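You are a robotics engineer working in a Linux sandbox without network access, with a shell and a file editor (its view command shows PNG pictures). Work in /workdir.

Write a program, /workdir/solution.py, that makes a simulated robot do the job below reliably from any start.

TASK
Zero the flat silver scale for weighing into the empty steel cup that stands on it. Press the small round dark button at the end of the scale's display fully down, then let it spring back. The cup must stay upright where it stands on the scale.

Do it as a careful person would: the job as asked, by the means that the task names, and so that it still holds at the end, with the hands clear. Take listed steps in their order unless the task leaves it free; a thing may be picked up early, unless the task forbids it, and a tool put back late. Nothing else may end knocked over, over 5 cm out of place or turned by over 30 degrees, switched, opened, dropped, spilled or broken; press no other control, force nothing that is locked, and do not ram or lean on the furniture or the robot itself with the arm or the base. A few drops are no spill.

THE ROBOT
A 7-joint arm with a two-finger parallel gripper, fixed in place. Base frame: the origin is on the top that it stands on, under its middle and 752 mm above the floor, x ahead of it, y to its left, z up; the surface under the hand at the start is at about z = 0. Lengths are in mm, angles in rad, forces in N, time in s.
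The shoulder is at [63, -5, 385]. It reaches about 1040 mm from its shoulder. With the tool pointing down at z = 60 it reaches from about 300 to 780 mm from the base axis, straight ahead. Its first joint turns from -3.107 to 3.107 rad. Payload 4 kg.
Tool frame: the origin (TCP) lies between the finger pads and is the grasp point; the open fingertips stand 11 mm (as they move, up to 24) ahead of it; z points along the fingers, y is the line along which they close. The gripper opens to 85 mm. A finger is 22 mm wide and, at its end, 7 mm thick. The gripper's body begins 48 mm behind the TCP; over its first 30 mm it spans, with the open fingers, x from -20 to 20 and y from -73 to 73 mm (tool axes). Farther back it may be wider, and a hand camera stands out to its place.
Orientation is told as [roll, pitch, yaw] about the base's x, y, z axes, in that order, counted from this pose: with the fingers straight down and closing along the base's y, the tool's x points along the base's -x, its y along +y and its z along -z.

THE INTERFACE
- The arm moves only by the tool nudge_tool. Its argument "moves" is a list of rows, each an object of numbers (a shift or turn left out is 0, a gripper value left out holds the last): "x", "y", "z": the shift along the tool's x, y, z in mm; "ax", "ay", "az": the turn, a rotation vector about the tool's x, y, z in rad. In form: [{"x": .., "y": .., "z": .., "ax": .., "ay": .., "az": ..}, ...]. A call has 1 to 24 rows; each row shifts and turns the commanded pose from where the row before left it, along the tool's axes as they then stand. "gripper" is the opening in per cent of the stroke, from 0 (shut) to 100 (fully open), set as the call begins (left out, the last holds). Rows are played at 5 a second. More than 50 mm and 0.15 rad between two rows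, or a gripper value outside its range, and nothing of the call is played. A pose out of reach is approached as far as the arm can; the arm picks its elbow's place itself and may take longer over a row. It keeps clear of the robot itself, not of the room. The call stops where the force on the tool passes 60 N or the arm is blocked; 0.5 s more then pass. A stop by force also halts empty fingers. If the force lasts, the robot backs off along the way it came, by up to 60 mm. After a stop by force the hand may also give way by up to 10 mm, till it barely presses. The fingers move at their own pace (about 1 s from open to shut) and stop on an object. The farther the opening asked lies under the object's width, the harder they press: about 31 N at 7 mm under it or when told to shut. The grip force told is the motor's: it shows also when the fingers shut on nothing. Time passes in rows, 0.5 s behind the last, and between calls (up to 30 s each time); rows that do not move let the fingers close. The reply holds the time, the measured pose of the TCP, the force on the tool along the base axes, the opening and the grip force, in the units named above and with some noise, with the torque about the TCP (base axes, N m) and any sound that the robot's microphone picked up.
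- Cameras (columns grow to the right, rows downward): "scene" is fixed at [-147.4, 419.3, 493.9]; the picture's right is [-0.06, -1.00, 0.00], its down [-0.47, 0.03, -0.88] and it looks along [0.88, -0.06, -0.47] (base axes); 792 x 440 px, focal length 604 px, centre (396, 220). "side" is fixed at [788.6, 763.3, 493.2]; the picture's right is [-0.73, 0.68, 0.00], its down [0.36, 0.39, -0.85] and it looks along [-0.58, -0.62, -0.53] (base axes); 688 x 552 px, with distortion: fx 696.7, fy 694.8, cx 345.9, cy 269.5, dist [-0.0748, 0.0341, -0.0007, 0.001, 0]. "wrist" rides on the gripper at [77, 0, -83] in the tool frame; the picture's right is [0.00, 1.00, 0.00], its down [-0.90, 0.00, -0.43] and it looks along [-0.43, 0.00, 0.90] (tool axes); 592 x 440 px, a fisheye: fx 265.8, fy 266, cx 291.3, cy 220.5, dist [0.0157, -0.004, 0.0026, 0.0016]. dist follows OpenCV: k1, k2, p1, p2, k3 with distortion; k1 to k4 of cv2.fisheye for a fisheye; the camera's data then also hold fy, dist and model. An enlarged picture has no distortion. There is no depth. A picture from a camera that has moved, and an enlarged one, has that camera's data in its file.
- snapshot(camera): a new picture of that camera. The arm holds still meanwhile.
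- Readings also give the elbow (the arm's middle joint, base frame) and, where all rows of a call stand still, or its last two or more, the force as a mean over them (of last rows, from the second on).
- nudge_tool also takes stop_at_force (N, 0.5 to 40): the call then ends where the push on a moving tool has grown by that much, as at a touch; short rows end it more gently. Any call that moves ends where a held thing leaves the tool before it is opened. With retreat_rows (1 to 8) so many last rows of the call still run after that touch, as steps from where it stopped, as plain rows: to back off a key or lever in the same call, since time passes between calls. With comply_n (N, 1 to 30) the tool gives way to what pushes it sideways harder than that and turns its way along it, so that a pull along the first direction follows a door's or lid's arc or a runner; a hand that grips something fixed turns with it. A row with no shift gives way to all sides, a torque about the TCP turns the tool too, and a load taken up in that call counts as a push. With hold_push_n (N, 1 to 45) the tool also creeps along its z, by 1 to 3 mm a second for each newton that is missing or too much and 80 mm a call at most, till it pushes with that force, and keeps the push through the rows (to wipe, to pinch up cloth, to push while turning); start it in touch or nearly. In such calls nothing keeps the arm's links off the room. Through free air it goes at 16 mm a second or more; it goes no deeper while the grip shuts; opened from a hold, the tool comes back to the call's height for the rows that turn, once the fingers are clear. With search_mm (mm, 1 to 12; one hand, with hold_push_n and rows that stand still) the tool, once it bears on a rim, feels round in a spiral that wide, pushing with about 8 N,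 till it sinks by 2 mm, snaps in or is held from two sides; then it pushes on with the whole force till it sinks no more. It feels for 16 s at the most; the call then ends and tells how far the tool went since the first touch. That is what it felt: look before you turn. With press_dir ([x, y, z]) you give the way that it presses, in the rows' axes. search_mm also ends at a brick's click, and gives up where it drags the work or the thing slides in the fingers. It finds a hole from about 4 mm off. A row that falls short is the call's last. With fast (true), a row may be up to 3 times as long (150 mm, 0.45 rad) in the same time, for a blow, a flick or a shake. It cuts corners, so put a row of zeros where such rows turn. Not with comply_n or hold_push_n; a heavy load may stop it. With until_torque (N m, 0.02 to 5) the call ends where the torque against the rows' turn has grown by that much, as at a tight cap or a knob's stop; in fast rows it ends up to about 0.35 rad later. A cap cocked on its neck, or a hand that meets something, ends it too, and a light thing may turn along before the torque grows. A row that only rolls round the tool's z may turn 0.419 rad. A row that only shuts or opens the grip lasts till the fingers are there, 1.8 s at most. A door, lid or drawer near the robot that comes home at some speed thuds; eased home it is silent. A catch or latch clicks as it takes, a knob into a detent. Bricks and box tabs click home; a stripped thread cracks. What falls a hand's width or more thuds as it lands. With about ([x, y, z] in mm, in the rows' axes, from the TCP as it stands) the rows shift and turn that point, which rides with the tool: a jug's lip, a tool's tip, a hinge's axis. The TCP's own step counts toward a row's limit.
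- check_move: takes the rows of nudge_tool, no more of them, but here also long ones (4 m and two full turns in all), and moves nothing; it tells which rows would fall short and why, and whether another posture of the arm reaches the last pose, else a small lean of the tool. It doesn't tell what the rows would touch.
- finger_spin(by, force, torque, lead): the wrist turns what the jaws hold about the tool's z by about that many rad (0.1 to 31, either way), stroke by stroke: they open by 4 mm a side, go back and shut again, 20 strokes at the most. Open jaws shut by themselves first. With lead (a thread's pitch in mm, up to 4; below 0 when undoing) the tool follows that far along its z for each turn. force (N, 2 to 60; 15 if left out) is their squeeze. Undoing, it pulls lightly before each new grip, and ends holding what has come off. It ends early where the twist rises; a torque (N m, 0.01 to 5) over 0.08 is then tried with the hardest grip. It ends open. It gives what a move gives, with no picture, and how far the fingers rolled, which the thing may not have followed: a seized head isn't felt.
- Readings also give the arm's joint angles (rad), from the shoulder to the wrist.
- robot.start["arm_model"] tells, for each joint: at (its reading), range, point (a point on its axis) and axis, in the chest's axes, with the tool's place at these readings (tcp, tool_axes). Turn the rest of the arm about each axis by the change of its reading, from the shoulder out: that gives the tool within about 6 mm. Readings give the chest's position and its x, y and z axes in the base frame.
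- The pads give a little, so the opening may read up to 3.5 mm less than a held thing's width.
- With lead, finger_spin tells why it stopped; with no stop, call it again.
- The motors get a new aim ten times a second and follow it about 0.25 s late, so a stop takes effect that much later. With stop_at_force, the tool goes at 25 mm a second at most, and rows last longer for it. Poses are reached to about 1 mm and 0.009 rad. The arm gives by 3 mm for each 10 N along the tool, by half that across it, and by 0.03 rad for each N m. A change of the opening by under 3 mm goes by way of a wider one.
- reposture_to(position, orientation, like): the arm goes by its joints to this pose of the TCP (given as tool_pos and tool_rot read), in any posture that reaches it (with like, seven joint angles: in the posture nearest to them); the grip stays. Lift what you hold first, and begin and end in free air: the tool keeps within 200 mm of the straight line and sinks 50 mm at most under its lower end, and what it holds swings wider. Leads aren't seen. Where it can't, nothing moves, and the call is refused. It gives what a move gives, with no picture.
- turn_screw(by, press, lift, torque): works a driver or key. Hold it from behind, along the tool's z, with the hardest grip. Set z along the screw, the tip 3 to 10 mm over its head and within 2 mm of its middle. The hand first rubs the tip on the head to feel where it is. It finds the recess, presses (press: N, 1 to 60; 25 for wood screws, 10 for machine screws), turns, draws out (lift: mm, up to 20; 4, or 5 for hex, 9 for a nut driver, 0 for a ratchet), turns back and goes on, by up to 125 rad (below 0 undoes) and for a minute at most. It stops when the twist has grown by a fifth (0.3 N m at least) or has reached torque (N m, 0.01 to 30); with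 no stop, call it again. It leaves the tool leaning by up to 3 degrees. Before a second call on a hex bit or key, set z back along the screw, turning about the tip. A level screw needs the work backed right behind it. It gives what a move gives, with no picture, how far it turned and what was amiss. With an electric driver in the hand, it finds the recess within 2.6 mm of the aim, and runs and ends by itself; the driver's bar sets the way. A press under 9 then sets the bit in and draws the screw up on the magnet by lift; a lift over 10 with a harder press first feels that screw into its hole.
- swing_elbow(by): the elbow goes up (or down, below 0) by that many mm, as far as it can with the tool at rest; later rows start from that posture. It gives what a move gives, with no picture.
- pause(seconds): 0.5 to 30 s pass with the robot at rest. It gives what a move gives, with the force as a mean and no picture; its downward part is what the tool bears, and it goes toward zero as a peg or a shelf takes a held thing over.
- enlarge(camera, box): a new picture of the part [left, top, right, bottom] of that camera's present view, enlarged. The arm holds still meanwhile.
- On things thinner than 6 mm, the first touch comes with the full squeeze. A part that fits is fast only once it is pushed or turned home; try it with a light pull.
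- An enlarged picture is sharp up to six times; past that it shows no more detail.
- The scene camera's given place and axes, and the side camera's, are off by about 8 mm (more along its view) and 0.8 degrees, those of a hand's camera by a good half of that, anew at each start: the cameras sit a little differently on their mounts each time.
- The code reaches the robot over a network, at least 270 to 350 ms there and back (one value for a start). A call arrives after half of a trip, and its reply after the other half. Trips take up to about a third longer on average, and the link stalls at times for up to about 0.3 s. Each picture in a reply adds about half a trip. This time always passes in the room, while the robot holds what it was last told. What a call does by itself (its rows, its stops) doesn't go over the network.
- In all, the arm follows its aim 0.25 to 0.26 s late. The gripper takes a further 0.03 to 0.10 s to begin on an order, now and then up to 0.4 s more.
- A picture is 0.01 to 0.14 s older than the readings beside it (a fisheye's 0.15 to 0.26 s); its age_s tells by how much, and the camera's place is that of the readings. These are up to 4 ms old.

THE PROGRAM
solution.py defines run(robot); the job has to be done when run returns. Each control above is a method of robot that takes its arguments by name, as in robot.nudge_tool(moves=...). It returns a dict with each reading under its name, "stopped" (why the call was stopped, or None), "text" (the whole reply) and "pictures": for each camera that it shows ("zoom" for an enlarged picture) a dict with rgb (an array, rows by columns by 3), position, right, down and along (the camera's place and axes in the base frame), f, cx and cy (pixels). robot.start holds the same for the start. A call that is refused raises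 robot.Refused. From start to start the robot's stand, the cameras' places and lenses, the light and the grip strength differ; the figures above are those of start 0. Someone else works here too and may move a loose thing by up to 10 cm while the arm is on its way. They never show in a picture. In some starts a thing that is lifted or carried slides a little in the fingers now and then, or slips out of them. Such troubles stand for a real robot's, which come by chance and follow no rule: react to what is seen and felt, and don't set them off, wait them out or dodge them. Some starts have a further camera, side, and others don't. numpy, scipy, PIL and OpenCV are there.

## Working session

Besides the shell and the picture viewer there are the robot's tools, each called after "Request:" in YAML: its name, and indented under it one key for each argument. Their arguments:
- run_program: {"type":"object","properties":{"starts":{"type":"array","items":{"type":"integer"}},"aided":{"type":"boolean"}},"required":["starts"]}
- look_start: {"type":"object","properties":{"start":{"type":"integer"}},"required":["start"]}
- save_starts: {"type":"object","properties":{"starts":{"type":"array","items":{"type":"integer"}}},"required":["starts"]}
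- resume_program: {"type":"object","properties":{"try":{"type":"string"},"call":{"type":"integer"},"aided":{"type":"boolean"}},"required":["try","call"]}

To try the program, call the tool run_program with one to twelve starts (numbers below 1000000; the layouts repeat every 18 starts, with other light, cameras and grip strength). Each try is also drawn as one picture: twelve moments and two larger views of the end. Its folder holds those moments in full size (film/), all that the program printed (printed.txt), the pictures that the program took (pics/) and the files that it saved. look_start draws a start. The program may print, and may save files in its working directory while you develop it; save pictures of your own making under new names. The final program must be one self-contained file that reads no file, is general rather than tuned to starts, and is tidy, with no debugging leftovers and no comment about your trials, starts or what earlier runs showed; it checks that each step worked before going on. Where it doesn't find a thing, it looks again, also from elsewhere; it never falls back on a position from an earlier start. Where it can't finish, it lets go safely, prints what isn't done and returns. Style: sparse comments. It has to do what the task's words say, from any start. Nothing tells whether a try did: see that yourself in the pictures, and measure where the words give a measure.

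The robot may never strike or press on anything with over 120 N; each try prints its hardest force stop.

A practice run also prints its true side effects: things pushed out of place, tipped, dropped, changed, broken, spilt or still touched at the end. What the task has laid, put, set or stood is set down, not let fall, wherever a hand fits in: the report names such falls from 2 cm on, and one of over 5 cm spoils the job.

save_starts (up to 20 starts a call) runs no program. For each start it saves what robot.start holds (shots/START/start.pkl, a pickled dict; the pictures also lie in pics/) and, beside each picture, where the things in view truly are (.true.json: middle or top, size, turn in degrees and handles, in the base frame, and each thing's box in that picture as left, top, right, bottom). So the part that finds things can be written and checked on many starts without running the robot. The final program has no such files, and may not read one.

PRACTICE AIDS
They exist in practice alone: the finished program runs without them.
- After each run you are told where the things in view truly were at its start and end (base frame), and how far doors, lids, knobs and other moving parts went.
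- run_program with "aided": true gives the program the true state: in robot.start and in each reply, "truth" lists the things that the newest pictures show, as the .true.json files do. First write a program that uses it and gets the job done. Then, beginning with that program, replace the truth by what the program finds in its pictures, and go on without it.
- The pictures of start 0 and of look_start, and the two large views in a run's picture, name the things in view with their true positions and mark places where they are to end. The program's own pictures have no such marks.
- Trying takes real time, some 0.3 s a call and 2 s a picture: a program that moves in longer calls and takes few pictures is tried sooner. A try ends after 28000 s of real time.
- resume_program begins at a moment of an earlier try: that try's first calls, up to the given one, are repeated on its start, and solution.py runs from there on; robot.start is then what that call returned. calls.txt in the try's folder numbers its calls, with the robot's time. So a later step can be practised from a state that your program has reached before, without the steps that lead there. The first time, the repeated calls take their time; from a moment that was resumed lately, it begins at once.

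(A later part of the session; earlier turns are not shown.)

Request:
run_program:
  starts: [1,3,5,6,7,9,11,13,14,15,24,26]

```text
start 1: the program ran to its end; ended at 43 s after 23 calls; force stops 0; side effects: none; picture: runs/006_start1/film.png
truly, at the start (base frame, mm): bench scale tare button middle [70.0, 616.0, 19.0], slid to -0.0 (shut 0.0, open 2.0); plain steel cup middle [182.0, 581.0, 73.0], turned 135.0 degrees; monitor power button middle [-255.0, 262.0, 58.0], slid to -0.0 (shut 0.0, open 2.0); camera monitor middle [-275.0, 169.0, 106.0], turned 103.0 degrees; vise screw middle [86.0, 345.0, 69.0], turned to 0.0 degrees (shut 0.0, open 360.0)
truly, at the end (base frame, mm): bench scale tare button middle [70.0, 616.0, 19.0], slid to -0.0 (shut 0.0, open 2.0); plain steel cup middle [182.0, 581.0, 73.0], turned 135.0 degrees; bench scale middle [170.0, 594.0, 9.0], turned -135.0 degrees; clear spatter guard middle [148.0, 387.0, 35.0], turned 129.0 degrees; vise screw middle [86.0, 345.0, 69.0], turned to 0.0 degrees (shut 0.0, open 360.0); vise jaw middle [212.0, 219.0, 70.0], slid to 0.0 (shut -70.0, open 36.0)
truly, parts that move: bench scale tare button slides from 0 (shut) to 2 (open) mm: -0 at the start, -0 to 1.5 on the way, -0 at the end; monitor power button slides from 0 (shut) to 2 (open) mm: -0 at the start, -0 to -0 on the way, -0 at the end; vise screw turns from 0 (shut) to 360 (open) degrees: 0 at the start, 0 to 0 on the way, 0 at the end; vise jaw slides from -70 (shut) to 36 (open) mm: 0 at the start, 0 to 0 on the way, 0 at the end
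False
   nudge 19.4 [70.7, 611.1, 210.8] [0.007, 0.002, 0.183] [0.2, -0.1, 0.9] None None [1.223, 1.016, -0.787, 1.107, 0.681, 1.26, 1.377]
seen Panel(button=array([ 72.65283959, 612.23634458,  21.        ]), angle=np.float64(3.916990816987241), key=np.float64(0.8455405221205222), display=np.float64(0.7871604976593523)) False
tri [ 71.11058328 616.55558194  16.10273646] [ 4.11883233e+00 -3.80399064e-01 -1.60332189e-01  5.83855517e-03
  1.48800165e-03 -1.04033254e-03] 0.06140882578846469
   nudge 22.6 [72.7, 616.3, 205.8] [0.002, -0.002, -0.311] [0.1, 0.3, -0.7] None None [1.262, 1.009, -0.698, 1.079, 0.614, 1.244, 0.929]
   nudge 28.9 [69.6, 617.0, 84.5] [-0.007, -0.002, -0.309] [0.4, 0.2, 0.1] None None [1.285, 1.171, -0.627, 1.136, 0.675, 1.038, 0.885]
seen Panel(button=array([ 70.36592361, 611.85652808,  16.10273646]), angle=np.float64(3.916990816987241), key=np.float64(0.7264818500017485), display=np.float64(0.679212997294973))
tri [ 71.0618868  616.59417554  12.77878015] [ 4.85966629e+00 -1.37534027e+00 -9.70748405e-01  5.06925181e-03
 -5.83893063e-04 -2.34112330e-03] 0.06775265111304679
   nudge 32.5 [71.8, 615.3, 50.7] [0.002, -0.002, -0.309] [1.1, 0.5, 0.4] None None [1.288, 1.215, -0.6, 1.155, 0.7, 0.969, 0.867]
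   nudge 35.6 [71.7, 616.1, 42.8] [0.002, -0.002, -0.309] [1.0, -0.2, 1.7] stopped in row 11: the force on the tool changed by as much as was asked; the commanded pose now lies on the row's line, as far along as the tool got click [1.29, 1.229, -0.595, 1.15, 0.703, 0.958, 0.866]
t: 36.9
tool_pos: [71.7, 616.1, 42.8]
tool_rot: [0.002, -0.002, -0.309]
contact_force: [1.4, -0.2, 2.0]
mean force: [-0.06, -0.17, 2.36]
torque: [0.0, -0.03, -0.02]
width: 0.1
finger_force: 33.6
joint angles: [1.29, 1.229, -0.595, 1.15, 0.703, 0.958, 0.866]
elbow: [175.5, 380.4, 530.9]
chest position: [0.1, 0.1, 385.0]
chest axes: [[1.0, 0.0, 0.0], [0.0, 1.0, 0.0], [0.0, 0.0, 1.0]]
   nudge 38.4 [71.6, 615.3, 54.7] [0.002, -0.002, -0.309] [-1.2, -0.2, -0.4] None None [1.286, 1.208, -0.6, 1.155, 0.696, 0.974, 0.869]
   nudge 40.1 [71.2, 617.5, 200.0] [0.004, 0.0, -0.309] [0.5, 1.1, 0.2] None None [1.271, 1.011, -0.672, 1.082, 0.597, 1.225, 0.937]
   nudge 42.1 [71.1, 617.1, 199.7] [0.002, -0.002, -0.309] [-0.7, -0.1, 0.4] None None [1.272, 1.011, -0.672, 1.082, 0.597, 1.227, 0.937]
seen Panel(button=array([ 70.00097006, 612.19443338,  21.        ]), angle=np.float64(3.916990816987241), key=np.float64(0.8332723994701863), display=np.float64(0.7929421559811218)) True

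start 3: the program ran to its end; ended at 45 s after 23 calls; force stops 0; side effects: none; picture: runs/006_start3/film.png
truly, at the start (base frame, mm): bench scale tare button middle [435.0, 486.0, 19.0], slid to -0.0 (shut 0.0, open 2.0); plain steel cup middle [490.0, 382.0, 73.0], turned 90.0 degrees; clear spatter guard middle [328.0, 269.0, 35.0], turned 84.0 degrees; bench scale middle [490.0, 400.0, 9.0], turned -180.0 degrees; vise jaw middle [255.0, 105.0, 70.0], slid to 0.0 (shut -70.0, open 36.0); vise screw middle [255.0, 283.0, 69.0], turned to 0.0 degrees (shut 0.0, open 360.0); steel mug middle [264.0, 39.0, 104.0], turned -90.0 degrees; machine vise middle [255.0, 99.0, 46.0], turned 90.0 degrees; probe switch middle [360.0, -120.0, 37.0], turned to 0.0 degrees (shut 0.0, open 60.0); laser height probe middle [305.0, -120.0, 15.0], turned -180.0 degrees
truly, at the end (base frame, mm): bench scale tare button middle [435.0, 486.0, 19.0], slid to -0.0 (shut 0.0, open 2.0); plain steel cup middle [490.0, 382.0, 73.0], turned 90.0 degrees; bench scale middle [490.0, 400.0, 9.0], turned -180.0 degrees; clear spatter guard middle [328.0, 269.0, 35.0], turned 84.0 degrees; vise screw middle [255.0, 283.0, 69.0], turned to 0.0 degrees (shut 0.0, open 360.0); vise jaw middle [255.0, 105.0, 70.0], slid to 0.0 (shut -70.0, open 36.0)
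truly, parts that move: bench scale tare button slides from 0 (shut) to 2 (open) mm: -0 at the start, -0 to 1.6 on the way, -0 at the end; vise jaw slides from -70 (shut) to 36 (open) mm: 0 at the start, 0 to 0 on the way, 0 at the end; vise screw turns from 0 (shut) to 360 (open) degrees: 0 at the start, 0 to 0 on the way, 0 at the end; probe switch turns from 0 (shut) to 60 (open) degrees: 0 at the start, 0 to 0 on the way, 0 at the end
.5 [433.6, 486.8, 210.9] [0.0, -0.003, -0.595] [0.1, -0.3, 1.2] None None [0.717, 0.941, -0.452, 1.091, 0.393, 1.19, 1.396]
seen Panel(button=array([432.87421304, 484.82548616,  21.        ]), angle=np.float64(3.1315926535897933), key=np.float64(0.8415844560675164), display=np.float64(0.7848495181619899)) False
tri [434.58632603 486.3626702   20.89275501] [ 2.13095112e+00  4.12724544e-01  2.03403956e-01 -2.05788325e-04
  3.96568109e-04 -4.42716586e-04] 0.018273500909485724
   nudge 22.8 [434.0, 485.4, 211.0] [-0.002, -0.002, -1.096] [0.4, 0.7, -0.2] None None [0.761, 0.922, -0.34, 1.093, 0.293, 1.175, 0.956]
   nudge 29.2 [435.4, 485.9, 88.7] [-0.004, -0.004, -1.094] [0.1, 0.2, -0.1] None None [0.771, 1.087, -0.305, 1.164, 0.337, 0.942, 0.927]
seen Panel(button=array([432.2611249 , 486.43026961,  20.89275501]), angle=np.float64(3.1315926535897933), key=np.float64(0.7475150174441151), display=np.float64(0.6902508033243309))
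tri [434.63042696 486.38713921  17.83104021] [ 2.13374911e+00 -6.56461566e-01 -1.95067119e-01 -1.42994922e-03
  2.76685565e-04  9.99078838e-05] 0.08210374486476017
   nudge 32.9 [434.5, 486.9, 54.7] [0.004, 0.002, -1.094] [0.0, -1.1, -0.2] None None [0.775, 1.136, -0.293, 1.175, 0.349, 0.874, 0.918]
   nudge 36.7 [435.4, 487.4, 42.9] [0.004, 0.003, -1.094] [-0.8, -0.5, 1.4] stopped in row 14: the force on the tool changed by as much as was asked; the commanded pose now lies on the row's line, as far along as the tool got click [0.777, 1.159, -0.29, 1.168, 0.353, 0.857, 0.916]
t: 38.0
tool_pos: [434.6, 487.6, 42.8]
tool_rot: [0.005, 0.002, -1.094]
contact_force: [0.6, -1.4, 2.3]
mean force: [0.4, -0.8, 2.09]
torque: [-0.07, -0.04, 0.02]
width: 0.0
finger_force: 24.7
joint angles: [0.778, 1.157, -0.29, 1.169, 0.354, 0.857, 0.915]
elbow: [340.1, 267.4, 555.1]
chest position: [-0.0, -0.0, 384.8]
chest axes: [[1.0, 0.0, 0.0], [0.0, 1.0, 0.0], [0.0, 0.0, 1.0]]
   nudge 39.6 [434.3, 487.0, 53.4] [0.004, 0.003, -1.094] [0.8, 0.5, -0.3] None None [0.775, 1.14, -0.295, 1.175, 0.351, 0.869, 0.916]
   nudge 41.2 [435.9, 486.3, 210.7] [0.002, 0.002, -1.094] [-0.3, -0.1, -0.7] None None [0.756, 0.923, -0.349, 1.093, 0.3, 1.171, 0.956]
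   nudge 43.4 [436.1, 486.5, 210.9] [0.002, 0.002, -1.094] [0.8, 0.4, 0.2] None None [0.756, 0.925, -0.349, 1.089, 0.3, 1.173, 0.958]
seen Panel(button=array([432.48353163, 486.11424801,  21.        ]), angle=np.float64(3.1315926535897933), key=np.float64(0.8374086883338216), display=np.float64(0.7931446998906679)) True

start 5: the program ran to its end; ended at 43 s after 23 calls; force stops 0; side effects: none; picture: runs/006_start5/film.png
truly, at the start (base frame, mm): bench scale tare button middle [35.0, 651.0, 19.0], slid to -0.0 (shut 0.0, open 2.0); plain steel cup middle [147.0, 617.0, 73.0], turned 135.0 degrees; vise jaw middle [177.0, 254.0, 70.0], slid to 0.0 (shut -70.0, open 36.0); steel mug middle [230.0, 214.0, 104.0], turned -45.0 degrees; clear spatter guard middle [113.0, 422.0, 35.0], turned 129.0 degrees; vise screw middle [51.0, 380.0, 69.0], turned to 0.0 degrees (shut 0.0, open 360.0); machine vise middle [181.0, 250.0, 46.0], turned 135.0 degrees; bench scale middle [134.0, 629.0, 9.0], turned -135.0 degrees; probe switch middle [410.0, 170.0, 37.0], turned to 0.0 degrees (shut 0.0, open 60.0); laser height probe middle [371.0, 130.0, 15.0], turned -135.0 degrees
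truly, at the end (base frame, mm): bench scale tare button middle [35.0, 651.0, 19.0], slid to -0.0 (shut 0.0, open 2.0); plain steel cup middle [147.0, 617.0, 73.0], turned 135.0 degrees; bench scale middle [134.0, 629.0, 9.0], turned -135.0 degrees; clear spatter guard middle [113.0, 422.0, 35.0], turned 129.0 degrees; vise screw middle [51.0, 380.0, 69.0], turned to 0.0 degrees (shut 0.0, open 360.0); vise jaw middle [177.0, 254.0, 70.0], slid to 0.0 (shut -70.0, open 36.0)
truly, parts that move: bench scale tare button slides from 0 (shut) to 2 (open) mm: -0 at the start, -0 to 1.4 on the way, -0 at the end; vise jaw slides from -70 (shut) to 36 (open) mm: 0 at the start, 0 to 0 on the way, 0 at the end; vise screw turns from 0 (shut) to 360 (open) degrees: 0 at the start, 0 to 0 on the way, 0 at the end; probe switch turns from 0 (shut) to 60 (open) degrees: 0 at the start, 0 to 0 on the way, 0 at the end
 False
   nudge 18.4 [33.3, 647.4, 210.8] [0.002, 0.002, 0.192] [0.0, 0.3, 0.3] None None [1.543, 0.99, -0.173, 0.908, 0.148, 1.255, 1.648]
seen Panel(button=array([ 34.86997504, 646.92877086,  21.        ]), angle=np.float64(3.916990816987241), key=np.float64(0.8404163914618622), display=np.float64(0.7710233279645597)) False
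tri [ 35.18951571 652.36799883  17.13665366] [ 4.75284020e+00  7.41958779e-01  2.49977091e-01  1.86429291e-03
  2.14465006e-03 -1.85829478e-03] 0.030761265819552415
   nudge 21.6 [36.0, 652.6, 207.2] [0.002, -0.005, -0.313] [0.0, -0.4, 0.7] None None [1.595, 1.0, -0.037, 0.881, 0.038, 1.262, 1.204]
   nudge 27.9 [34.3, 652.2, 84.8] [-0.005, 0.0, -0.311] [0.4, 0.1, -0.3] None None [1.587, 1.154, -0.052, 0.956, 0.054, 1.037, 1.196]
seen Panel(button=array([ 32.68670648, 648.13728848,  17.13665366]), angle=np.float64(3.916990816987241), key=np.float64(0.7323231729454815), display=np.float64(0.6689338571419796))
tri [ 35.17623781 652.44840092  15.377343  ] [ 4.70343063e+00  5.87704601e-01  6.76668463e-01  3.01690549e-03
  1.84498090e-03 -1.18333737e-04] 0.15749183151156246
   nudge 31.4 [35.3, 652.8, 52.7] [0.002, 0.007, -0.311] [0.5, 0.1, 0.1] None None [1.581, 1.199, -0.058, 0.967, 0.058, 0.972, 1.197]
   nudge 35.0 [35.4, 653.6, 42.9] [0.002, 0.007, -0.311] [0.6, -0.2, 1.8] stopped in row 14: the force on the tool changed by as much as was asked; the commanded pose now lies on the row's line, as far along as the tool got click [1.581, 1.216, -0.059, 0.96, 0.061, 0.962, 1.196]
t: 36.3
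tool_pos: [35.4, 653.6, 42.9]
tool_rot: [0.002, 0.007, -0.311]
contact_force: [0.2, 1.5, 1.4]
mean force: [0.41, 0.19, 1.98]
torque: [-0.02, -0.02, 0.01]
width: 0.0
finger_force: 23.2
joint angles: [1.581, 1.216, -0.059, 0.96, 0.061, 0.962, 1.196]
elbow: [55.6, 393.1, 530.9]
chest position: [-0.1, -0.0, 384.7]
chest axes: [[1.0, 0.0, 0.0], [0.0, 1.0, 0.0], [0.0, 0.0, 1.0]]
   nudge 37.8 [34.9, 652.8, 54.8] [0.002, 0.007, -0.311] [0.3, 0.5, -0.5] None None [1.58, 1.197, -0.061, 0.967, 0.063, 0.976, 1.194]
   nudge 39.4 [35.0, 652.9, 205.8] [0.002, -0.005, -0.311] [-0.3, -0.3, 0.0] None None [1.58, 1.005, -0.082, 0.878, 0.079, 1.262, 1.183]
   nudge 41.6 [34.9, 652.9, 205.7] [0.002, -0.005, -0.311] [0.9, 0.2, -0.2] None None [1.58, 1.005, -0.082, 0.878, 0.079, 1.262, 1.183]
seen Panel(button=array([ 32.03814878, 648.01831581,  21.        ]), angle=np.float64(3.916990816987241), key=np.float64(0.8254707687751094), display=np.float64(0.8005906877990454)) True

start 6: the program ran to its end; ended at 45 s after 23 calls; force stops 0; side effects: none; picture: runs/006_start6/film.png
truly, at the start (base frame, mm): bench scale tare button middle [435.0, 486.0, 19.0], slid to -0.0 (shut 0.0, open 2.0); plain steel cup middle [490.0, 382.0, 73.0], turned 90.0 degrees; monitor power button middle [-45.0, 465.0, 58.0], slid to -0.0 (shut 0.0, open 2.0); camera monitor middle [-125.0, 414.0, 106.0], turned 58.0 degrees; vise screw middle [255.0, 283.0, 69.0], turned to 0.0 degrees (shut 0.0, open 360.0)
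truly, at the end (base frame, mm): bench scale tare button middle [435.0, 486.0, 19.0], slid to -0.0 (shut 0.0, open 2.0); plain steel cup middle [490.0, 382.0, 73.0], turned 90.0 degrees; bench scale middle [490.0, 400.0, 9.0], turned -180.0 degrees; clear spatter guard middle [328.0, 269.0, 35.0], turned 84.0 degrees; vise screw middle [255.0, 283.0, 69.0], turned to 0.0 degrees (shut 0.0, open 360.0); vise jaw middle [255.0, 105.0, 70.0], slid to 0.0 (shut -70.0, open 36.0)
truly, parts that move: bench scale tare button slides from 0 (shut) to 2 (open) mm: -0 at the start, -0 to 1.5 on the way, -0 at the end; monitor power button slides from 0 (shut) to 2 (open) mm: -0 at the start, -0 to -0 on the way, -0 at the end; vise screw turns from 0 (shut) to 360 (open) degrees: 0 at the start, 0 to 0 on the way, 0 at the end; vise jaw slides from -70 (shut) to 36 (open) mm: 0 at the start, 0 to 0 on the way, 0 at the end
 19.8 [431.4, 490.3, 211.5] [0.005, 0.0, -0.585] [1.4, -0.3, 0.9] None None [0.991, 0.888, 0.155, 1.108, -0.133, 1.148, 1.717]
seen Panel(button=array([429.30405466, 488.13440332,  21.        ]), angle=np.float64(3.141592653589793), key=np.float64(0.8480988099179095), display=np.float64(0.8035845730731908)) False
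tri [434.31525371 486.42559204  21.84453391] [ 1.55201268e+00  3.35512278e+00  1.66728942e+00 -5.54007386e-03
 -7.06018688e-04 -7.27738027e-04] 0.03310490433445733
   nudge 23.2 [433.6, 486.4, 210.7] [-0.005, -0.002, -1.085] [0.5, 0.3, -0.5] None None [1.042, 0.901, 0.283, 1.105, -0.239, 1.173, 1.29]
   nudge 29.4 [436.1, 487.1, 90.2] [0.002, 0.002, -1.082] [0.3, 0.0, 0.1] None None [1.03, 1.061, 0.251, 1.182, -0.274, 0.93, 1.321]
seen Panel(button=array([431.17397018, 490.49894538,  21.84453391]), angle=np.float64(3.141592653589793), key=np.float64(0.7544768406827296), display=np.float64(0.7090272030591857))
tri [434.39624291 486.44251802  20.52502188] [ 8.03713774e-01  2.94457096e+00  1.35878906e+00 -6.11119687e-03
  1.77282306e-03 -1.05019614e-03] 0.17214517785615707
   nudge 33.1 [431.3, 485.7, 56.9] [0.002, 0.002, -1.082] [0.4, -0.1, 0.6] None None [1.028, 1.107, 0.234, 1.199, -0.278, 0.864, 1.321]
   nudge 37.3 [431.9, 486.4, 42.9] [0.002, 0.002, -1.082] [-0.2, 0.4, 2.0] stopped in row 17: the force on the tool changed by as much as was asked; the commanded pose now lies on the row's line, as far along as the tool got click [1.025, 1.133, 0.227, 1.192, -0.276, 0.843, 1.318]
t: 38.6
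tool_pos: [431.9, 486.4, 42.9]
tool_rot: [0.002, 0.002, -1.082]
contact_force: [-0.7, -0.5, 1.9]
mean force: [-0.05, 0.12, 2.18]
torque: [-0.01, -0.01, -0.02]
width: 0.0
finger_force: 33.1
joint angles: [1.025, 1.133, 0.227, 1.192, -0.276, 0.843, 1.319]
elbow: [263.5, 323.6, 562.4]
chest position: [-0.0, -0.1, 384.8]
chest axes: [[1.0, 0.0, 0.0], [0.0, 1.0, 0.0], [0.0, 0.0, 1.0]]
   nudge 40.1 [431.9, 487.1, 54.0] [0.002, 0.002, -1.082] [-0.3, 0.2, 0.1] None None [1.025, 1.114, 0.227, 1.194, -0.271, 0.86, 1.314]
   nudge 41.8 [435.5, 486.1, 211.7] [0.002, 0.0, -1.084] [-0.3, -0.3, -1.1] None None [1.031, 0.894, 0.264, 1.11, -0.223, 1.162, 1.285]
   nudge 44.2 [435.2, 486.4, 211.8] [0.0, -0.002, -1.082] [-0.5, 0.6, -0.8] None None [1.033, 0.897, 0.265, 1.105, -0.222, 1.168, 1.283]
seen Panel(button=array([430.99969989, 490.58371498,  21.        ]), angle=np.float64(3.141592653589793), key=np.float64(0.8324035772396242), display=np.float64(0.8034996431292651)) True

start 7: the program ran to its end; ended at 46 s after 23 calls; force stops 0; side effects: none; picture: runs/006_start7/film.png
truly, at the start (base frame, mm): bench scale tare button middle [70.0, 616.0, 19.0], slid to -0.0 (shut 0.0, open 2.0); plain steel cup middle [182.0, 581.0, 73.0], turned 135.0 degrees; steel mug middle [265.0, 179.0, 104.0], turned -45.0 degrees; vise jaw middle [212.0, 219.0, 70.0], slid to 0.0 (shut -70.0, open 36.0); machine vise middle [216.0, 215.0, 46.0], turned 135.0 degrees; probe switch middle [445.0, 134.0, 37.0], turned to 0.0 degrees (shut 0.0, open 60.0); laser height probe middle [406.0, 95.0, 15.0], turned -135.0 degrees; vise screw middle [86.0, 345.0, 69.0], turned to 0.0 degrees (shut 0.0, open 360.0); clear spatter guard middle [148.0, 387.0, 35.0], turned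 129.0 degrees; pendant stop button middle [467.0, -58.0, 84.0], slid to 0.0 (shut 0.0, open 6.0); pendant enabling button middle [524.0, -35.0, 44.0], slid to -0.0 (shut 0.0, open 3.0)
truly, at the end (base frame, mm): bench scale tare button middle [70.0, 616.0, 19.0], slid to -0.0 (shut 0.0, open 2.0); plain steel cup middle [182.0, 581.0, 73.0], turned 135.0 degrees; bench scale middle [170.0, 594.0, 9.0], turned -135.0 degrees; clear spatter guard middle [148.0, 387.0, 35.0], turned 129.0 degrees; vise screw middle [86.0, 345.0, 69.0], turned to 0.0 degrees (shut 0.0, open 360.0); vise jaw middle [212.0, 219.0, 70.0], slid to 0.0 (shut -70.0, open 36.0)
truly, parts that move: bench scale tare button slides from 0 (shut) to 2 (open) mm: -0 at the start, -0 to 1.5 on the way, -0 at the end; vise jaw slides from -70 (shut) to 36 (open) mm: 0 at the start, 0 to 0 on the way, 0 at the end; probe switch turns from 0 (shut) to 60 (open) degrees: 0 at the start, 0 to 0 on the way, 0 at the end; vise screw turns from 0 (shut) to 360 (open) degrees: 0 at the start, 0 to 0 on the way, 0 at the end; pendant stop button slides from 0 (shut) to 6 (open) mm: 0 at the start, 0 to 0 on the way, 0 at the end; pendant enabling button slides from 0 (shut) to 3 (open) mm: -0 at the start, -0 to -0 on the way, -0 at the end
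), display=np.float64(0.7984119002744785)) False
   nudge 19.9 [66.9, 615.7, 212.0] [0.007, 0.0, 0.206] [-0.3, 0.3, 0.3] None None [1.438, 0.909, -0.265, 1.094, 0.227, 1.157, 1.655]
seen Panel(button=array([ 68.05496189, 615.34194231,  21.        ]), angle=np.float64(3.926990816987241), key=np.float64(0.8649435774098689), display=np.float64(0.8127108512205992)) False
tri [ 71.06445302 616.45923229  20.40522429] [-0.99116289  1.19412672  0.68056846 -0.00571625  0.00476585  0.00331766] 0.0725236241871804
   nudge 23.4 [70.7, 616.8, 210.5] [-0.009, -0.003, -0.3] [-0.9, 0.8, 0.1] None None [1.484, 0.915, -0.155, 1.068, 0.134, 1.176, 1.21]
   nudge 29.9 [71.2, 617.1, 87.3] [0.007, -0.002, -0.298] [-0.2, -0.2, -0.1] None None [1.492, 1.068, -0.129, 1.169, 0.148, 0.906, 1.199]
seen Panel(button=array([ 67.74082128, 617.03026247,  20.40522429]), angle=np.float64(3.926990816987241), key=np.float64(0.7714064030001266), display=np.float64(0.6928782911183557))
tri [ 71.07507464 616.3925724   14.743749  ] [ 0.11779495 -0.88143256  0.02773273 -0.00811659  0.00090901  0.00299208] 0.1547088476754947
   nudge 33.9 [71.0, 616.1, 52.2] [-0.002, -0.003, -0.299] [0.2, -0.6, -1.0] None None [1.492, 1.129, -0.127, 1.159, 0.155, 0.866, 1.194]
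   nudge 37.6 [71.1, 617.0, 43.0] [0.0, -0.002, -0.299] [-0.2, 0.0, 2.3] stopped in row 14: the force on the tool changed by as much as was asked; the commanded pose now lies on the row's line, as far along as the tool got click [1.492, 1.147, -0.129, 1.154, 0.159, 0.852, 1.192]
t: 38.9
tool_pos: [71.0, 616.5, 43.0]
tool_rot: [0.002, -0.002, -0.299]
contact_force: [0.9, 1.5, 0.6]
mean force: [0.01, 0.52, 2.14]
torque: [0.02, -0.03, 0.0]
width: 0.0
finger_force: 30.0
joint angles: [1.492, 1.145, -0.129, 1.159, 0.161, 0.846, 1.192]
elbow: [95.9, 381.9, 560.5]
chest position: [0.2, 0.0, 384.7]
chest axes: [[1.0, 0.0, 0.0], [0.0, 1.0, 0.0], [0.0, 0.0, 1.0]]
   nudge 40.5 [71.1, 615.3, 54.3] [-0.002, -0.002, -0.298] [-0.6, -1.0, -0.3] None None [1.491, 1.124, -0.133, 1.162, 0.161, 0.866, 1.192]
   nudge 42.1 [71.9, 615.8, 204.4] [0.0, -0.002, -0.298] [-1.0, 0.5, -0.2] None None [1.471, 0.915, -0.176, 1.093, 0.155, 1.148, 1.201]
   nudge 44.2 [72.2, 616.4, 204.4] [-0.002, 0.005, -0.298] [-1.5, -0.8, -0.7] None None [1.466, 0.916, -0.18, 1.091, 0.15, 1.148, 1.204]
seen Panel(button=array([ 67.78889438, 617.10367293,  21.        ]), angle=np.float64(3.926990816987241), key=np.float64(0.8525001568400988), display=np.float64(0.8040281093242325)) True

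start 9: the program ran to its end; ended at 43 s after 23 calls; force stops 0; side effects: none; picture: runs/006_start9/film.png
truly, at the start (base frame, mm): bench scale tare button middle [435.0, 486.0, 19.0], slid to -0.0 (shut 0.0, open 2.0); plain steel cup middle [490.0, 382.0, 73.0], turned 90.0 degrees; monitor power button middle [-45.0, 465.0, 58.0], slid to -0.0 (shut 0.0, open 2.0); camera monitor middle [-125.0, 414.0, 106.0], turned 58.0 degrees; vise screw middle [255.0, 283.0, 69.0], turned to 0.0 degrees (shut 0.0, open 360.0); clear spatter guard middle [328.0, 269.0, 35.0], turned 84.0 degrees
truly, at the end (base frame, mm): bench scale tare button middle [435.0, 486.0, 19.0], slid to -0.0 (shut 0.0, open 2.0); plain steel cup middle [490.0, 382.0, 73.0], turned 90.0 degrees; bench scale middle [490.0, 400.0, 9.0], turned -180.0 degrees; clear spatter guard middle [328.0, 269.0, 35.0], turned 84.0 degrees; vise screw middle [255.0, 283.0, 69.0], turned to 0.0 degrees (shut 0.0, open 360.0); vise jaw middle [255.0, 105.0, 70.0], slid to 0.0 (shut -70.0, open 36.0)
truly, parts that move: bench scale tare button slides from 0 (shut) to 2 (open) mm: -0 at the start, -0 to 1.4 on the way, -0 at the end; monitor power button slides from 0 (shut) to 2 (open) mm: -0 at the start, -0 to -0 on the way, -0 at the end; vise screw turns from 0 (shut) to 360 (open) degrees: 0 at the start, 0 to 0 on the way, 0 at the end; vise jaw slides from -70 (shut) to 36 (open) mm: 0 at the start, 0 to 0 on the way, 0 at the end
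34.9, 488.0, 212.7] [0.0, -0.003, -0.581] [-0.7, 0.4, -0.7] None None [0.899, 0.895, -0.038, 1.091, 0.037, 1.157, 1.623]
seen Panel(button=array([433.55379774, 488.60286015,  21.        ]), angle=np.float64(3.1315926535897933), key=np.float64(0.8351115132251908), display=np.float64(0.8000517704086413)) False
tri [435.67163716 486.95655839  16.21646892] [ 6.62832193e-01  1.19961070e+00  5.17367275e-01 -5.67774222e-05
 -2.76959877e-03 -1.78557849e-03] 0.04435307570280692
   nudge 22.0 [435.9, 487.2, 206.4] [0.002, -0.002, -1.089] [1.0, 0.0, -0.1] None None [0.956, 0.897, 0.098, 1.103, -0.084, 1.143, 1.192]
   nudge 28.4 [436.4, 487.3, 84.2] [0.002, -0.002, -1.086] [0.0, 0.1, -0.2] None None [0.946, 1.066, 0.07, 1.173, -0.075, 0.906, 1.19]
seen Panel(button=array([435.08583477, 487.91183749,  16.21646892]), angle=np.float64(3.141592653589793), key=np.float64(0.7197350238348421), display=np.float64(0.6284431459216085))
tri [435.68673143 486.96420574  17.37108504] [ 4.18256544e-01  1.61633723e+00  7.06831433e-01  4.55663303e-04
 -1.94624392e-03 -1.71480646e-03] 0.05553048067654681
   nudge 31.8 [435.4, 486.7, 54.0] [-0.006, 0.005, -1.086] [-0.4, -0.5, 0.4] None None [0.935, 1.115, 0.059, 1.171, -0.077, 0.86, 1.196]
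   nudge 35.5 [435.6, 487.1, 43.0] [-0.004, 0.005, -1.086] [0.0, -0.1, 2.7] stopped in row 14: the force on the tool changed by as much as was asked; the commanded pose now lies on the row's line, as far along as the tool got click [0.948, 1.134, 0.082, 1.168, -0.108, 0.845, 1.215]
t: 36.8
tool_pos: [435.6, 487.1, 43.0]
tool_rot: [-0.004, 0.003, -1.086]
contact_force: [-0.4, 0.2, 1.6]
mean force: [-0.46, -0.35, 1.82]
torque: [0.01, 0.0, -0.04]
width: 0.0
finger_force: 33.9
joint angles: [0.948, 1.134, 0.082, 1.168, -0.108, 0.845, 1.215]
elbow: [285.0, 307.6, 561.3]
chest position: [-0.0, 0.1, 384.7]
chest axes: [[1.0, 0.0, 0.0], [0.0, 1.0, 0.0], [0.0, 0.0, 1.0]]
   nudge 38.3 [434.9, 486.6, 54.6] [-0.004, 0.005, -1.086] [0.1, -0.3, 0.2] None None [0.948, 1.114, 0.08, 1.175, -0.105, 0.86, 1.213]
   nudge 40.0 [437.0, 486.4, 204.5] [0.002, -0.002, -1.087] [0.3, 0.4, -0.7] None None [0.944, 0.899, 0.073, 1.105, -0.063, 1.138, 1.183]
   nudge 42.0 [437.0, 486.9, 204.1] [0.002, -0.002, -1.085] [0.1, -0.3, -0.1] None None [0.944, 0.902, 0.075, 1.103, -0.063, 1.14, 1.183]
seen Panel(button=array([434.65516048, 489.38665319,  21.        ]), angle=np.float64(3.1315926535897933), key=np.float64(0.8291837699298256), display=np.float64(0.7910474215179593)) True

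start 11: the program ran to its end; ended at 45 s after 23 calls; force stops 0; side effects: none; picture: runs/006_start11/film.png
truly, at the start (base frame, mm): bench scale tare button middle [35.0, 651.0, 19.0], slid to -0.0 (shut 0.0, open 2.0); plain steel cup middle [147.0, 617.0, 73.0], turned 135.0 degrees; monitor power button middle [-290.0, 298.0, 58.0], slid to -0.0 (shut 0.0, open 2.0); camera monitor middle [-310.0, 204.0, 106.0], turned 103.0 degrees; vise screw middle [51.0, 380.0, 69.0], turned to 0.0 degrees (shut 0.0, open 360.0); clear spatter guard middle [113.0, 422.0, 35.0], turned 129.0 degrees
truly, at the end (base frame, mm): bench scale tare button middle [35.0, 651.0, 19.0], slid to -0.0 (shut 0.0, open 2.0); plain steel cup middle [147.0, 617.0, 73.0], turned 135.0 degrees; bench scale middle [134.0, 629.0, 9.0], turned -135.0 degrees; clear spatter guard middle [113.0, 422.0, 35.0], turned 129.0 degrees; vise screw middle [51.0, 380.0, 69.0], turned to 0.0 degrees (shut 0.0, open 360.0); vise jaw middle [177.0, 254.0, 70.0], slid to 0.0 (shut -70.0, open 36.0)
truly, parts that move: bench scale tare button slides from 0 (shut) to 2 (open) mm: -0 at the start, -0 to 1.5 on the way, -0 at the end; monitor power button slides from 0 (shut) to 2 (open) mm: -0 at the start, -0 to -0 on the way, -0 at the end; vise screw turns from 0 (shut) to 360 (open) degrees: 0 at the start, 0 to 0 on the way, 0 at the end; vise jaw slides from -70 (shut) to 36 (open) mm: 0 at the start, 0 to 0 on the way, 0 at the end
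2)) False
   nudge 19.2 [36.0, 647.2, 210.7] [0.0, 0.003, 0.204] [0.5, 0.7, -0.9] None None [1.812, 1.014, 0.553, 0.927, -0.483, 1.311, 1.984]
seen Panel(button=array([ 38.8717427 , 647.89970049,  21.        ]), angle=np.float64(3.926990816987241), key=np.float64(0.8402240476235083), display=np.float64(0.8025389614271857)) False
tri [ 35.41942529 651.30205561  26.15338593] [ 2.47203548e+00 -1.38585885e+00 -5.83273619e-01 -1.20685034e-03
  5.18504480e-03  3.72921187e-03] 0.04340526257111396
   nudge 22.3 [34.6, 650.9, 216.6] [-0.002, 0.005, -0.3] [-0.7, 0.0, 0.3] None None [1.841, 1.033, 0.653, 0.899, -0.567, 1.356, 1.51]
   nudge 28.5 [36.4, 651.0, 94.2] [0.001, -0.003, -0.298] [-0.9, -0.2, -0.3] None None [1.84, 1.178, 0.599, 0.993, -0.611, 1.124, 1.55]
seen Panel(button=array([ 35.2071779 , 647.84289937,  26.15338593]), angle=np.float64(3.926990816987241), key=np.float64(0.7431942183268839), display=np.float64(0.6784275987026942))
tri [ 35.40512071 651.36078179  24.30357915] [ 2.90641906e+00 -1.85505687e+00 -5.32640060e-01 -1.18736774e-03
  3.45119481e-03  4.71189320e-03] 0.09250129400014467
   nudge 32.1 [35.6, 651.9, 61.7] [0.001, -0.003, -0.298] [0.5, -0.2, -0.5] None None [1.831, 1.227, 0.574, 0.988, -0.616, 1.075, 1.55]
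   nudge 37.1 [35.4, 652.1, 42.8] [0.003, -0.003, -0.298] [1.2, 0.8, 1.4] stopped in row 21: the force on the tool changed by as much as was asked; the commanded pose now lies on the row's line, as far along as the tool got click [1.833, 1.258, 0.579, 0.983, -0.639, 1.052, 1.56]
t: 38.5
tool_pos: [35.4, 652.1, 42.8]
tool_rot: [0.003, -0.003, -0.298]
contact_force: [0.8, 0.0, 2.0]
mean force: [0.05, -0.38, 2.09]
torque: [0.0, 0.0, 0.0]
width: 0.1
finger_force: 22.6
joint angles: [1.833, 1.258, 0.579, 0.983, -0.639, 1.052, 1.56]
elbow: [-36.0, 385.9, 509.6]
chest position: [0.1, 0.1, 384.8]
chest axes: [[1.0, 0.0, 0.0], [0.0, 1.0, 0.0], [0.0, 0.0, 1.0]]
   nudge 39.9 [35.8, 651.7, 54.6] [0.003, -0.003, -0.298] [-1.0, -1.7, 0.5] None None [1.834, 1.239, 0.581, 0.99, -0.63, 1.066, 1.557]
   nudge 41.7 [34.9, 651.5, 213.4] [0.002, 0.005, -0.298] [-0.5, -0.5, 0.2] None None [1.831, 1.03, 0.616, 0.904, -0.539, 1.337, 1.499]
   nudge 43.7 [34.9, 651.6, 213.6] [0.002, 0.005, -0.298] [-0.2, -0.1, 0.6] None None [1.831, 1.03, 0.616, 0.902, -0.539, 1.337, 1.499]
seen Panel(button=array([ 36.87647227, 646.60465374,  21.        ]), angle=np.float64(3.926990816987241), key=np.float64(0.8289267197178221), display=np.float64(0.802436984803967)) True

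start 13: the program ran to its end; ended at 47 s after 23 calls; force stops 0; side effects: none; picture: runs/006_start13/film.png
truly, at the start (base frame, mm): bench scale tare button middle [35.0, 651.0, 19.0], slid to -0.0 (shut 0.0, open 2.0); plain steel cup middle [147.0, 617.0, 73.0], turned 135.0 degrees; camera monitor middle [-310.0, 204.0, 106.0], turned 103.0 degrees; vise screw middle [51.0, 380.0, 69.0], turned to 0.0 degrees (shut 0.0, open 360.0)
truly, at the end (base frame, mm): bench scale tare button middle [35.0, 651.0, 19.0], slid to -0.0 (shut 0.0, open 2.0); plain steel cup middle [147.0, 617.0, 73.0], turned 135.0 degrees; bench scale middle [134.0, 629.0, 9.0], turned -135.0 degrees; clear spatter guard middle [113.0, 422.0, 35.0], turned 129.0 degrees; vise screw middle [51.0, 380.0, 69.0], turned to 0.0 degrees (shut 0.0, open 360.0); vise jaw middle [177.0, 254.0, 70.0], slid to 0.0 (shut -70.0, open 36.0)
truly, parts that move: bench scale tare button slides from 0 (shut) to 2 (open) mm: -0 at the start, -0 to 1.4 on the way, -0 at the end; vise screw turns from 0 (shut) to 360 (open) degrees: 0 at the start, 0 to 0 on the way, 0 at the end; vise jaw slides from -70 (shut) to 36 (open) mm: 0 at the start, 0 to 0 on the way, 0 at the end
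.8246582727570474), display=np.float64(0.7399299413829846)) False
   nudge 20.4 [42.7, 655.5, 210.7] [0.002, 0.004, 0.187] [-0.2, 0.0, 0.4] None None [1.332, 1.129, -0.836, 0.843, 0.745, 1.398, 1.403]
seen Panel(button=array([ 38.2196237 , 654.56528703,  21.        ]), angle=np.float64(3.916990816987241), key=np.float64(0.828600049287264), display=np.float64(0.7319231274015989)) False
tri [ 35.56491942 651.98812382  26.51302311] [-0.07461233  0.31684265  0.24104967  0.00732103 -0.00569942 -0.00876292] 0.08869227844381604
   nudge 23.7 [35.4, 653.0, 217.7] [0.002, 0.003, -0.302] [-0.7, 0.6, -0.4] None None [1.361, 1.093, -0.747, 0.85, 0.66, 1.381, 0.93]
   nudge 30.0 [36.1, 650.9, 93.7] [-0.005, -0.002, -0.304] [0.0, 0.1, -0.2] None None [1.361, 1.237, -0.682, 0.946, 0.707, 1.161, 0.885]
seen Panel(button=array([ 36.61788333, 652.75366334,  26.51302311]), angle=np.float64(3.906990816987241), key=np.float64(0.7478659947703399), display=np.float64(0.6691954931353018))
tri [ 35.53547859 652.00327667  25.9511097 ] [ 0.04015073  0.35521593  0.42356572  0.00805994 -0.00635691 -0.00781107] 0.11479619695619751
   nudge 33.7 [34.7, 652.1, 64.5] [0.005, 0.0, -0.304] [-0.7, 0.8, -0.4] None None [1.36, 1.281, -0.689, 0.956, 0.752, 1.11, 0.859]
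   nudge 39.1 [35.3, 651.8, 43.0] [0.007, 0.0, -0.304] [0.0, 0.4, 2.5] stopped in row 23: the force on the tool changed by as much as was asked; the commanded pose now lies on the row's line, as far along as the tool got click [1.363, 1.312, -0.675, 0.958, 0.759, 1.075, 0.855]
t: 40.4
tool_pos: [35.3, 651.8, 43.0]
tool_rot: [0.007, 0.0, -0.304]
contact_force: [0.2, 0.6, 2.3]
mean force: [-0.14, 0.15, 1.91]
torque: [0.01, 0.0, 0.02]
width: 0.0
finger_force: 17.9
joint angles: [1.363, 1.312, -0.675, 0.958, 0.759, 1.077, 0.855]
elbow: [150.0, 396.8, 497.0]
chest position: [-0.0, 0.1, 384.7]
chest axes: [[1.0, 0.0, 0.0], [0.0, 1.0, 0.0], [0.0, 0.0, 1.0]]
   nudge 41.8 [35.9, 651.8, 53.6] [0.007, 0.0, -0.304] [0.1, 0.6, -0.2] None None [1.36, 1.295, -0.679, 0.962, 0.752, 1.089, 0.859]
   nudge 43.8 [38.9, 651.9, 213.9] [-0.005, 0.0, -0.304] [0.3, 0.3, -1.0] None None [1.363, 1.096, -0.731, 0.85, 0.648, 1.379, 0.939]
   nudge 46.0 [38.7, 652.0, 213.5] [-0.007, -0.002, -0.304] [-0.3, 1.6, -0.1] None None [1.363, 1.098, -0.73, 0.848, 0.648, 1.381, 0.939]
seen Panel(button=array([ 39.18473094, 653.0415555 ,  21.        ]), angle=np.float64(3.916990816987241), key=np.float64(0.829101490799784), display=np.float64(0.7653343823751388)) True

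start 14: the program ran to its end; ended at 48 s after 23 calls; force stops 0; side effects: none; picture: runs/006_start14/film.png
truly, at the start (base frame, mm): bench scale tare button middle [35.0, 651.0, 19.0], slid to -0.0 (shut 0.0, open 2.0); plain steel cup middle [147.0, 617.0, 73.0], turned 135.0 degrees; camera monitor middle [-310.0, 204.0, 106.0], turned 103.0 degrees; vise screw middle [51.0, 380.0, 69.0], turned to 0.0 degrees (shut 0.0, open 360.0)
truly, at the end (base frame, mm): bench scale tare button middle [35.0, 651.0, 19.0], slid to -0.0 (shut 0.0, open 2.0); plain steel cup middle [147.0, 617.0, 73.0], turned 135.0 degrees; bench scale middle [134.0, 629.0, 9.0], turned -135.0 degrees; clear spatter guard middle [113.0, 422.0, 35.0], turned 129.0 degrees; vise screw middle [51.0, 380.0, 69.0], turned to 0.0 degrees (shut 0.0, open 360.0); vise jaw middle [177.0, 254.0, 70.0], slid to 0.0 (shut -70.0, open 36.0)
truly, parts that move: bench scale tare button slides from 0 (shut) to 2 (open) mm: -0 at the start, -0 to 1.5 on the way, -0 at the end; vise screw turns from 0 (shut) to 360 (open) degrees: 0 at the start, 0 to 0 on the way, 0 at the end; vise jaw slides from -70 (shut) to 36 (open) mm: 0 at the start, 0 to 0 on the way, 0 at the end
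.float64(0.7501056740714732)) False
   nudge 20.4 [38.3, 651.3, 210.6] [0.002, -0.002, 0.194] [0.2, 0.4, 0.1] None None [1.328, 1.124, -0.85, 0.869, 0.761, 1.393, 1.382]
seen Panel(button=array([ 38.79965457, 652.31036482,  21.        ]), angle=np.float64(3.916990816987241), key=np.float64(0.8469063961867065), display=np.float64(0.7693282792300684)) False
tri [ 35.38031259 651.98528052  26.54768721] [ 6.67227155e-02 -1.37754002e+00 -5.67782626e-01  1.15814567e-03
  8.98764719e-04  6.21625232e-04] 0.010547611460733124
   nudge 23.7 [35.5, 651.9, 216.5] [-0.004, 0.0, -0.312] [-0.4, -0.3, 0.7] None None [1.353, 1.107, -0.791, 0.848, 0.7, 1.396, 0.904]
   nudge 29.9 [35.2, 652.9, 95.9] [-0.004, 0.0, -0.311] [0.1, 1.4, -0.7] None None [1.353, 1.248, -0.724, 0.935, 0.747, 1.18, 0.864]
seen Panel(button=array([ 36.97201137, 651.4586837 ,  26.54768721]), angle=np.float64(3.916990816987241), key=np.float64(0.7463931059334024), display=np.float64(0.6867476423746228))
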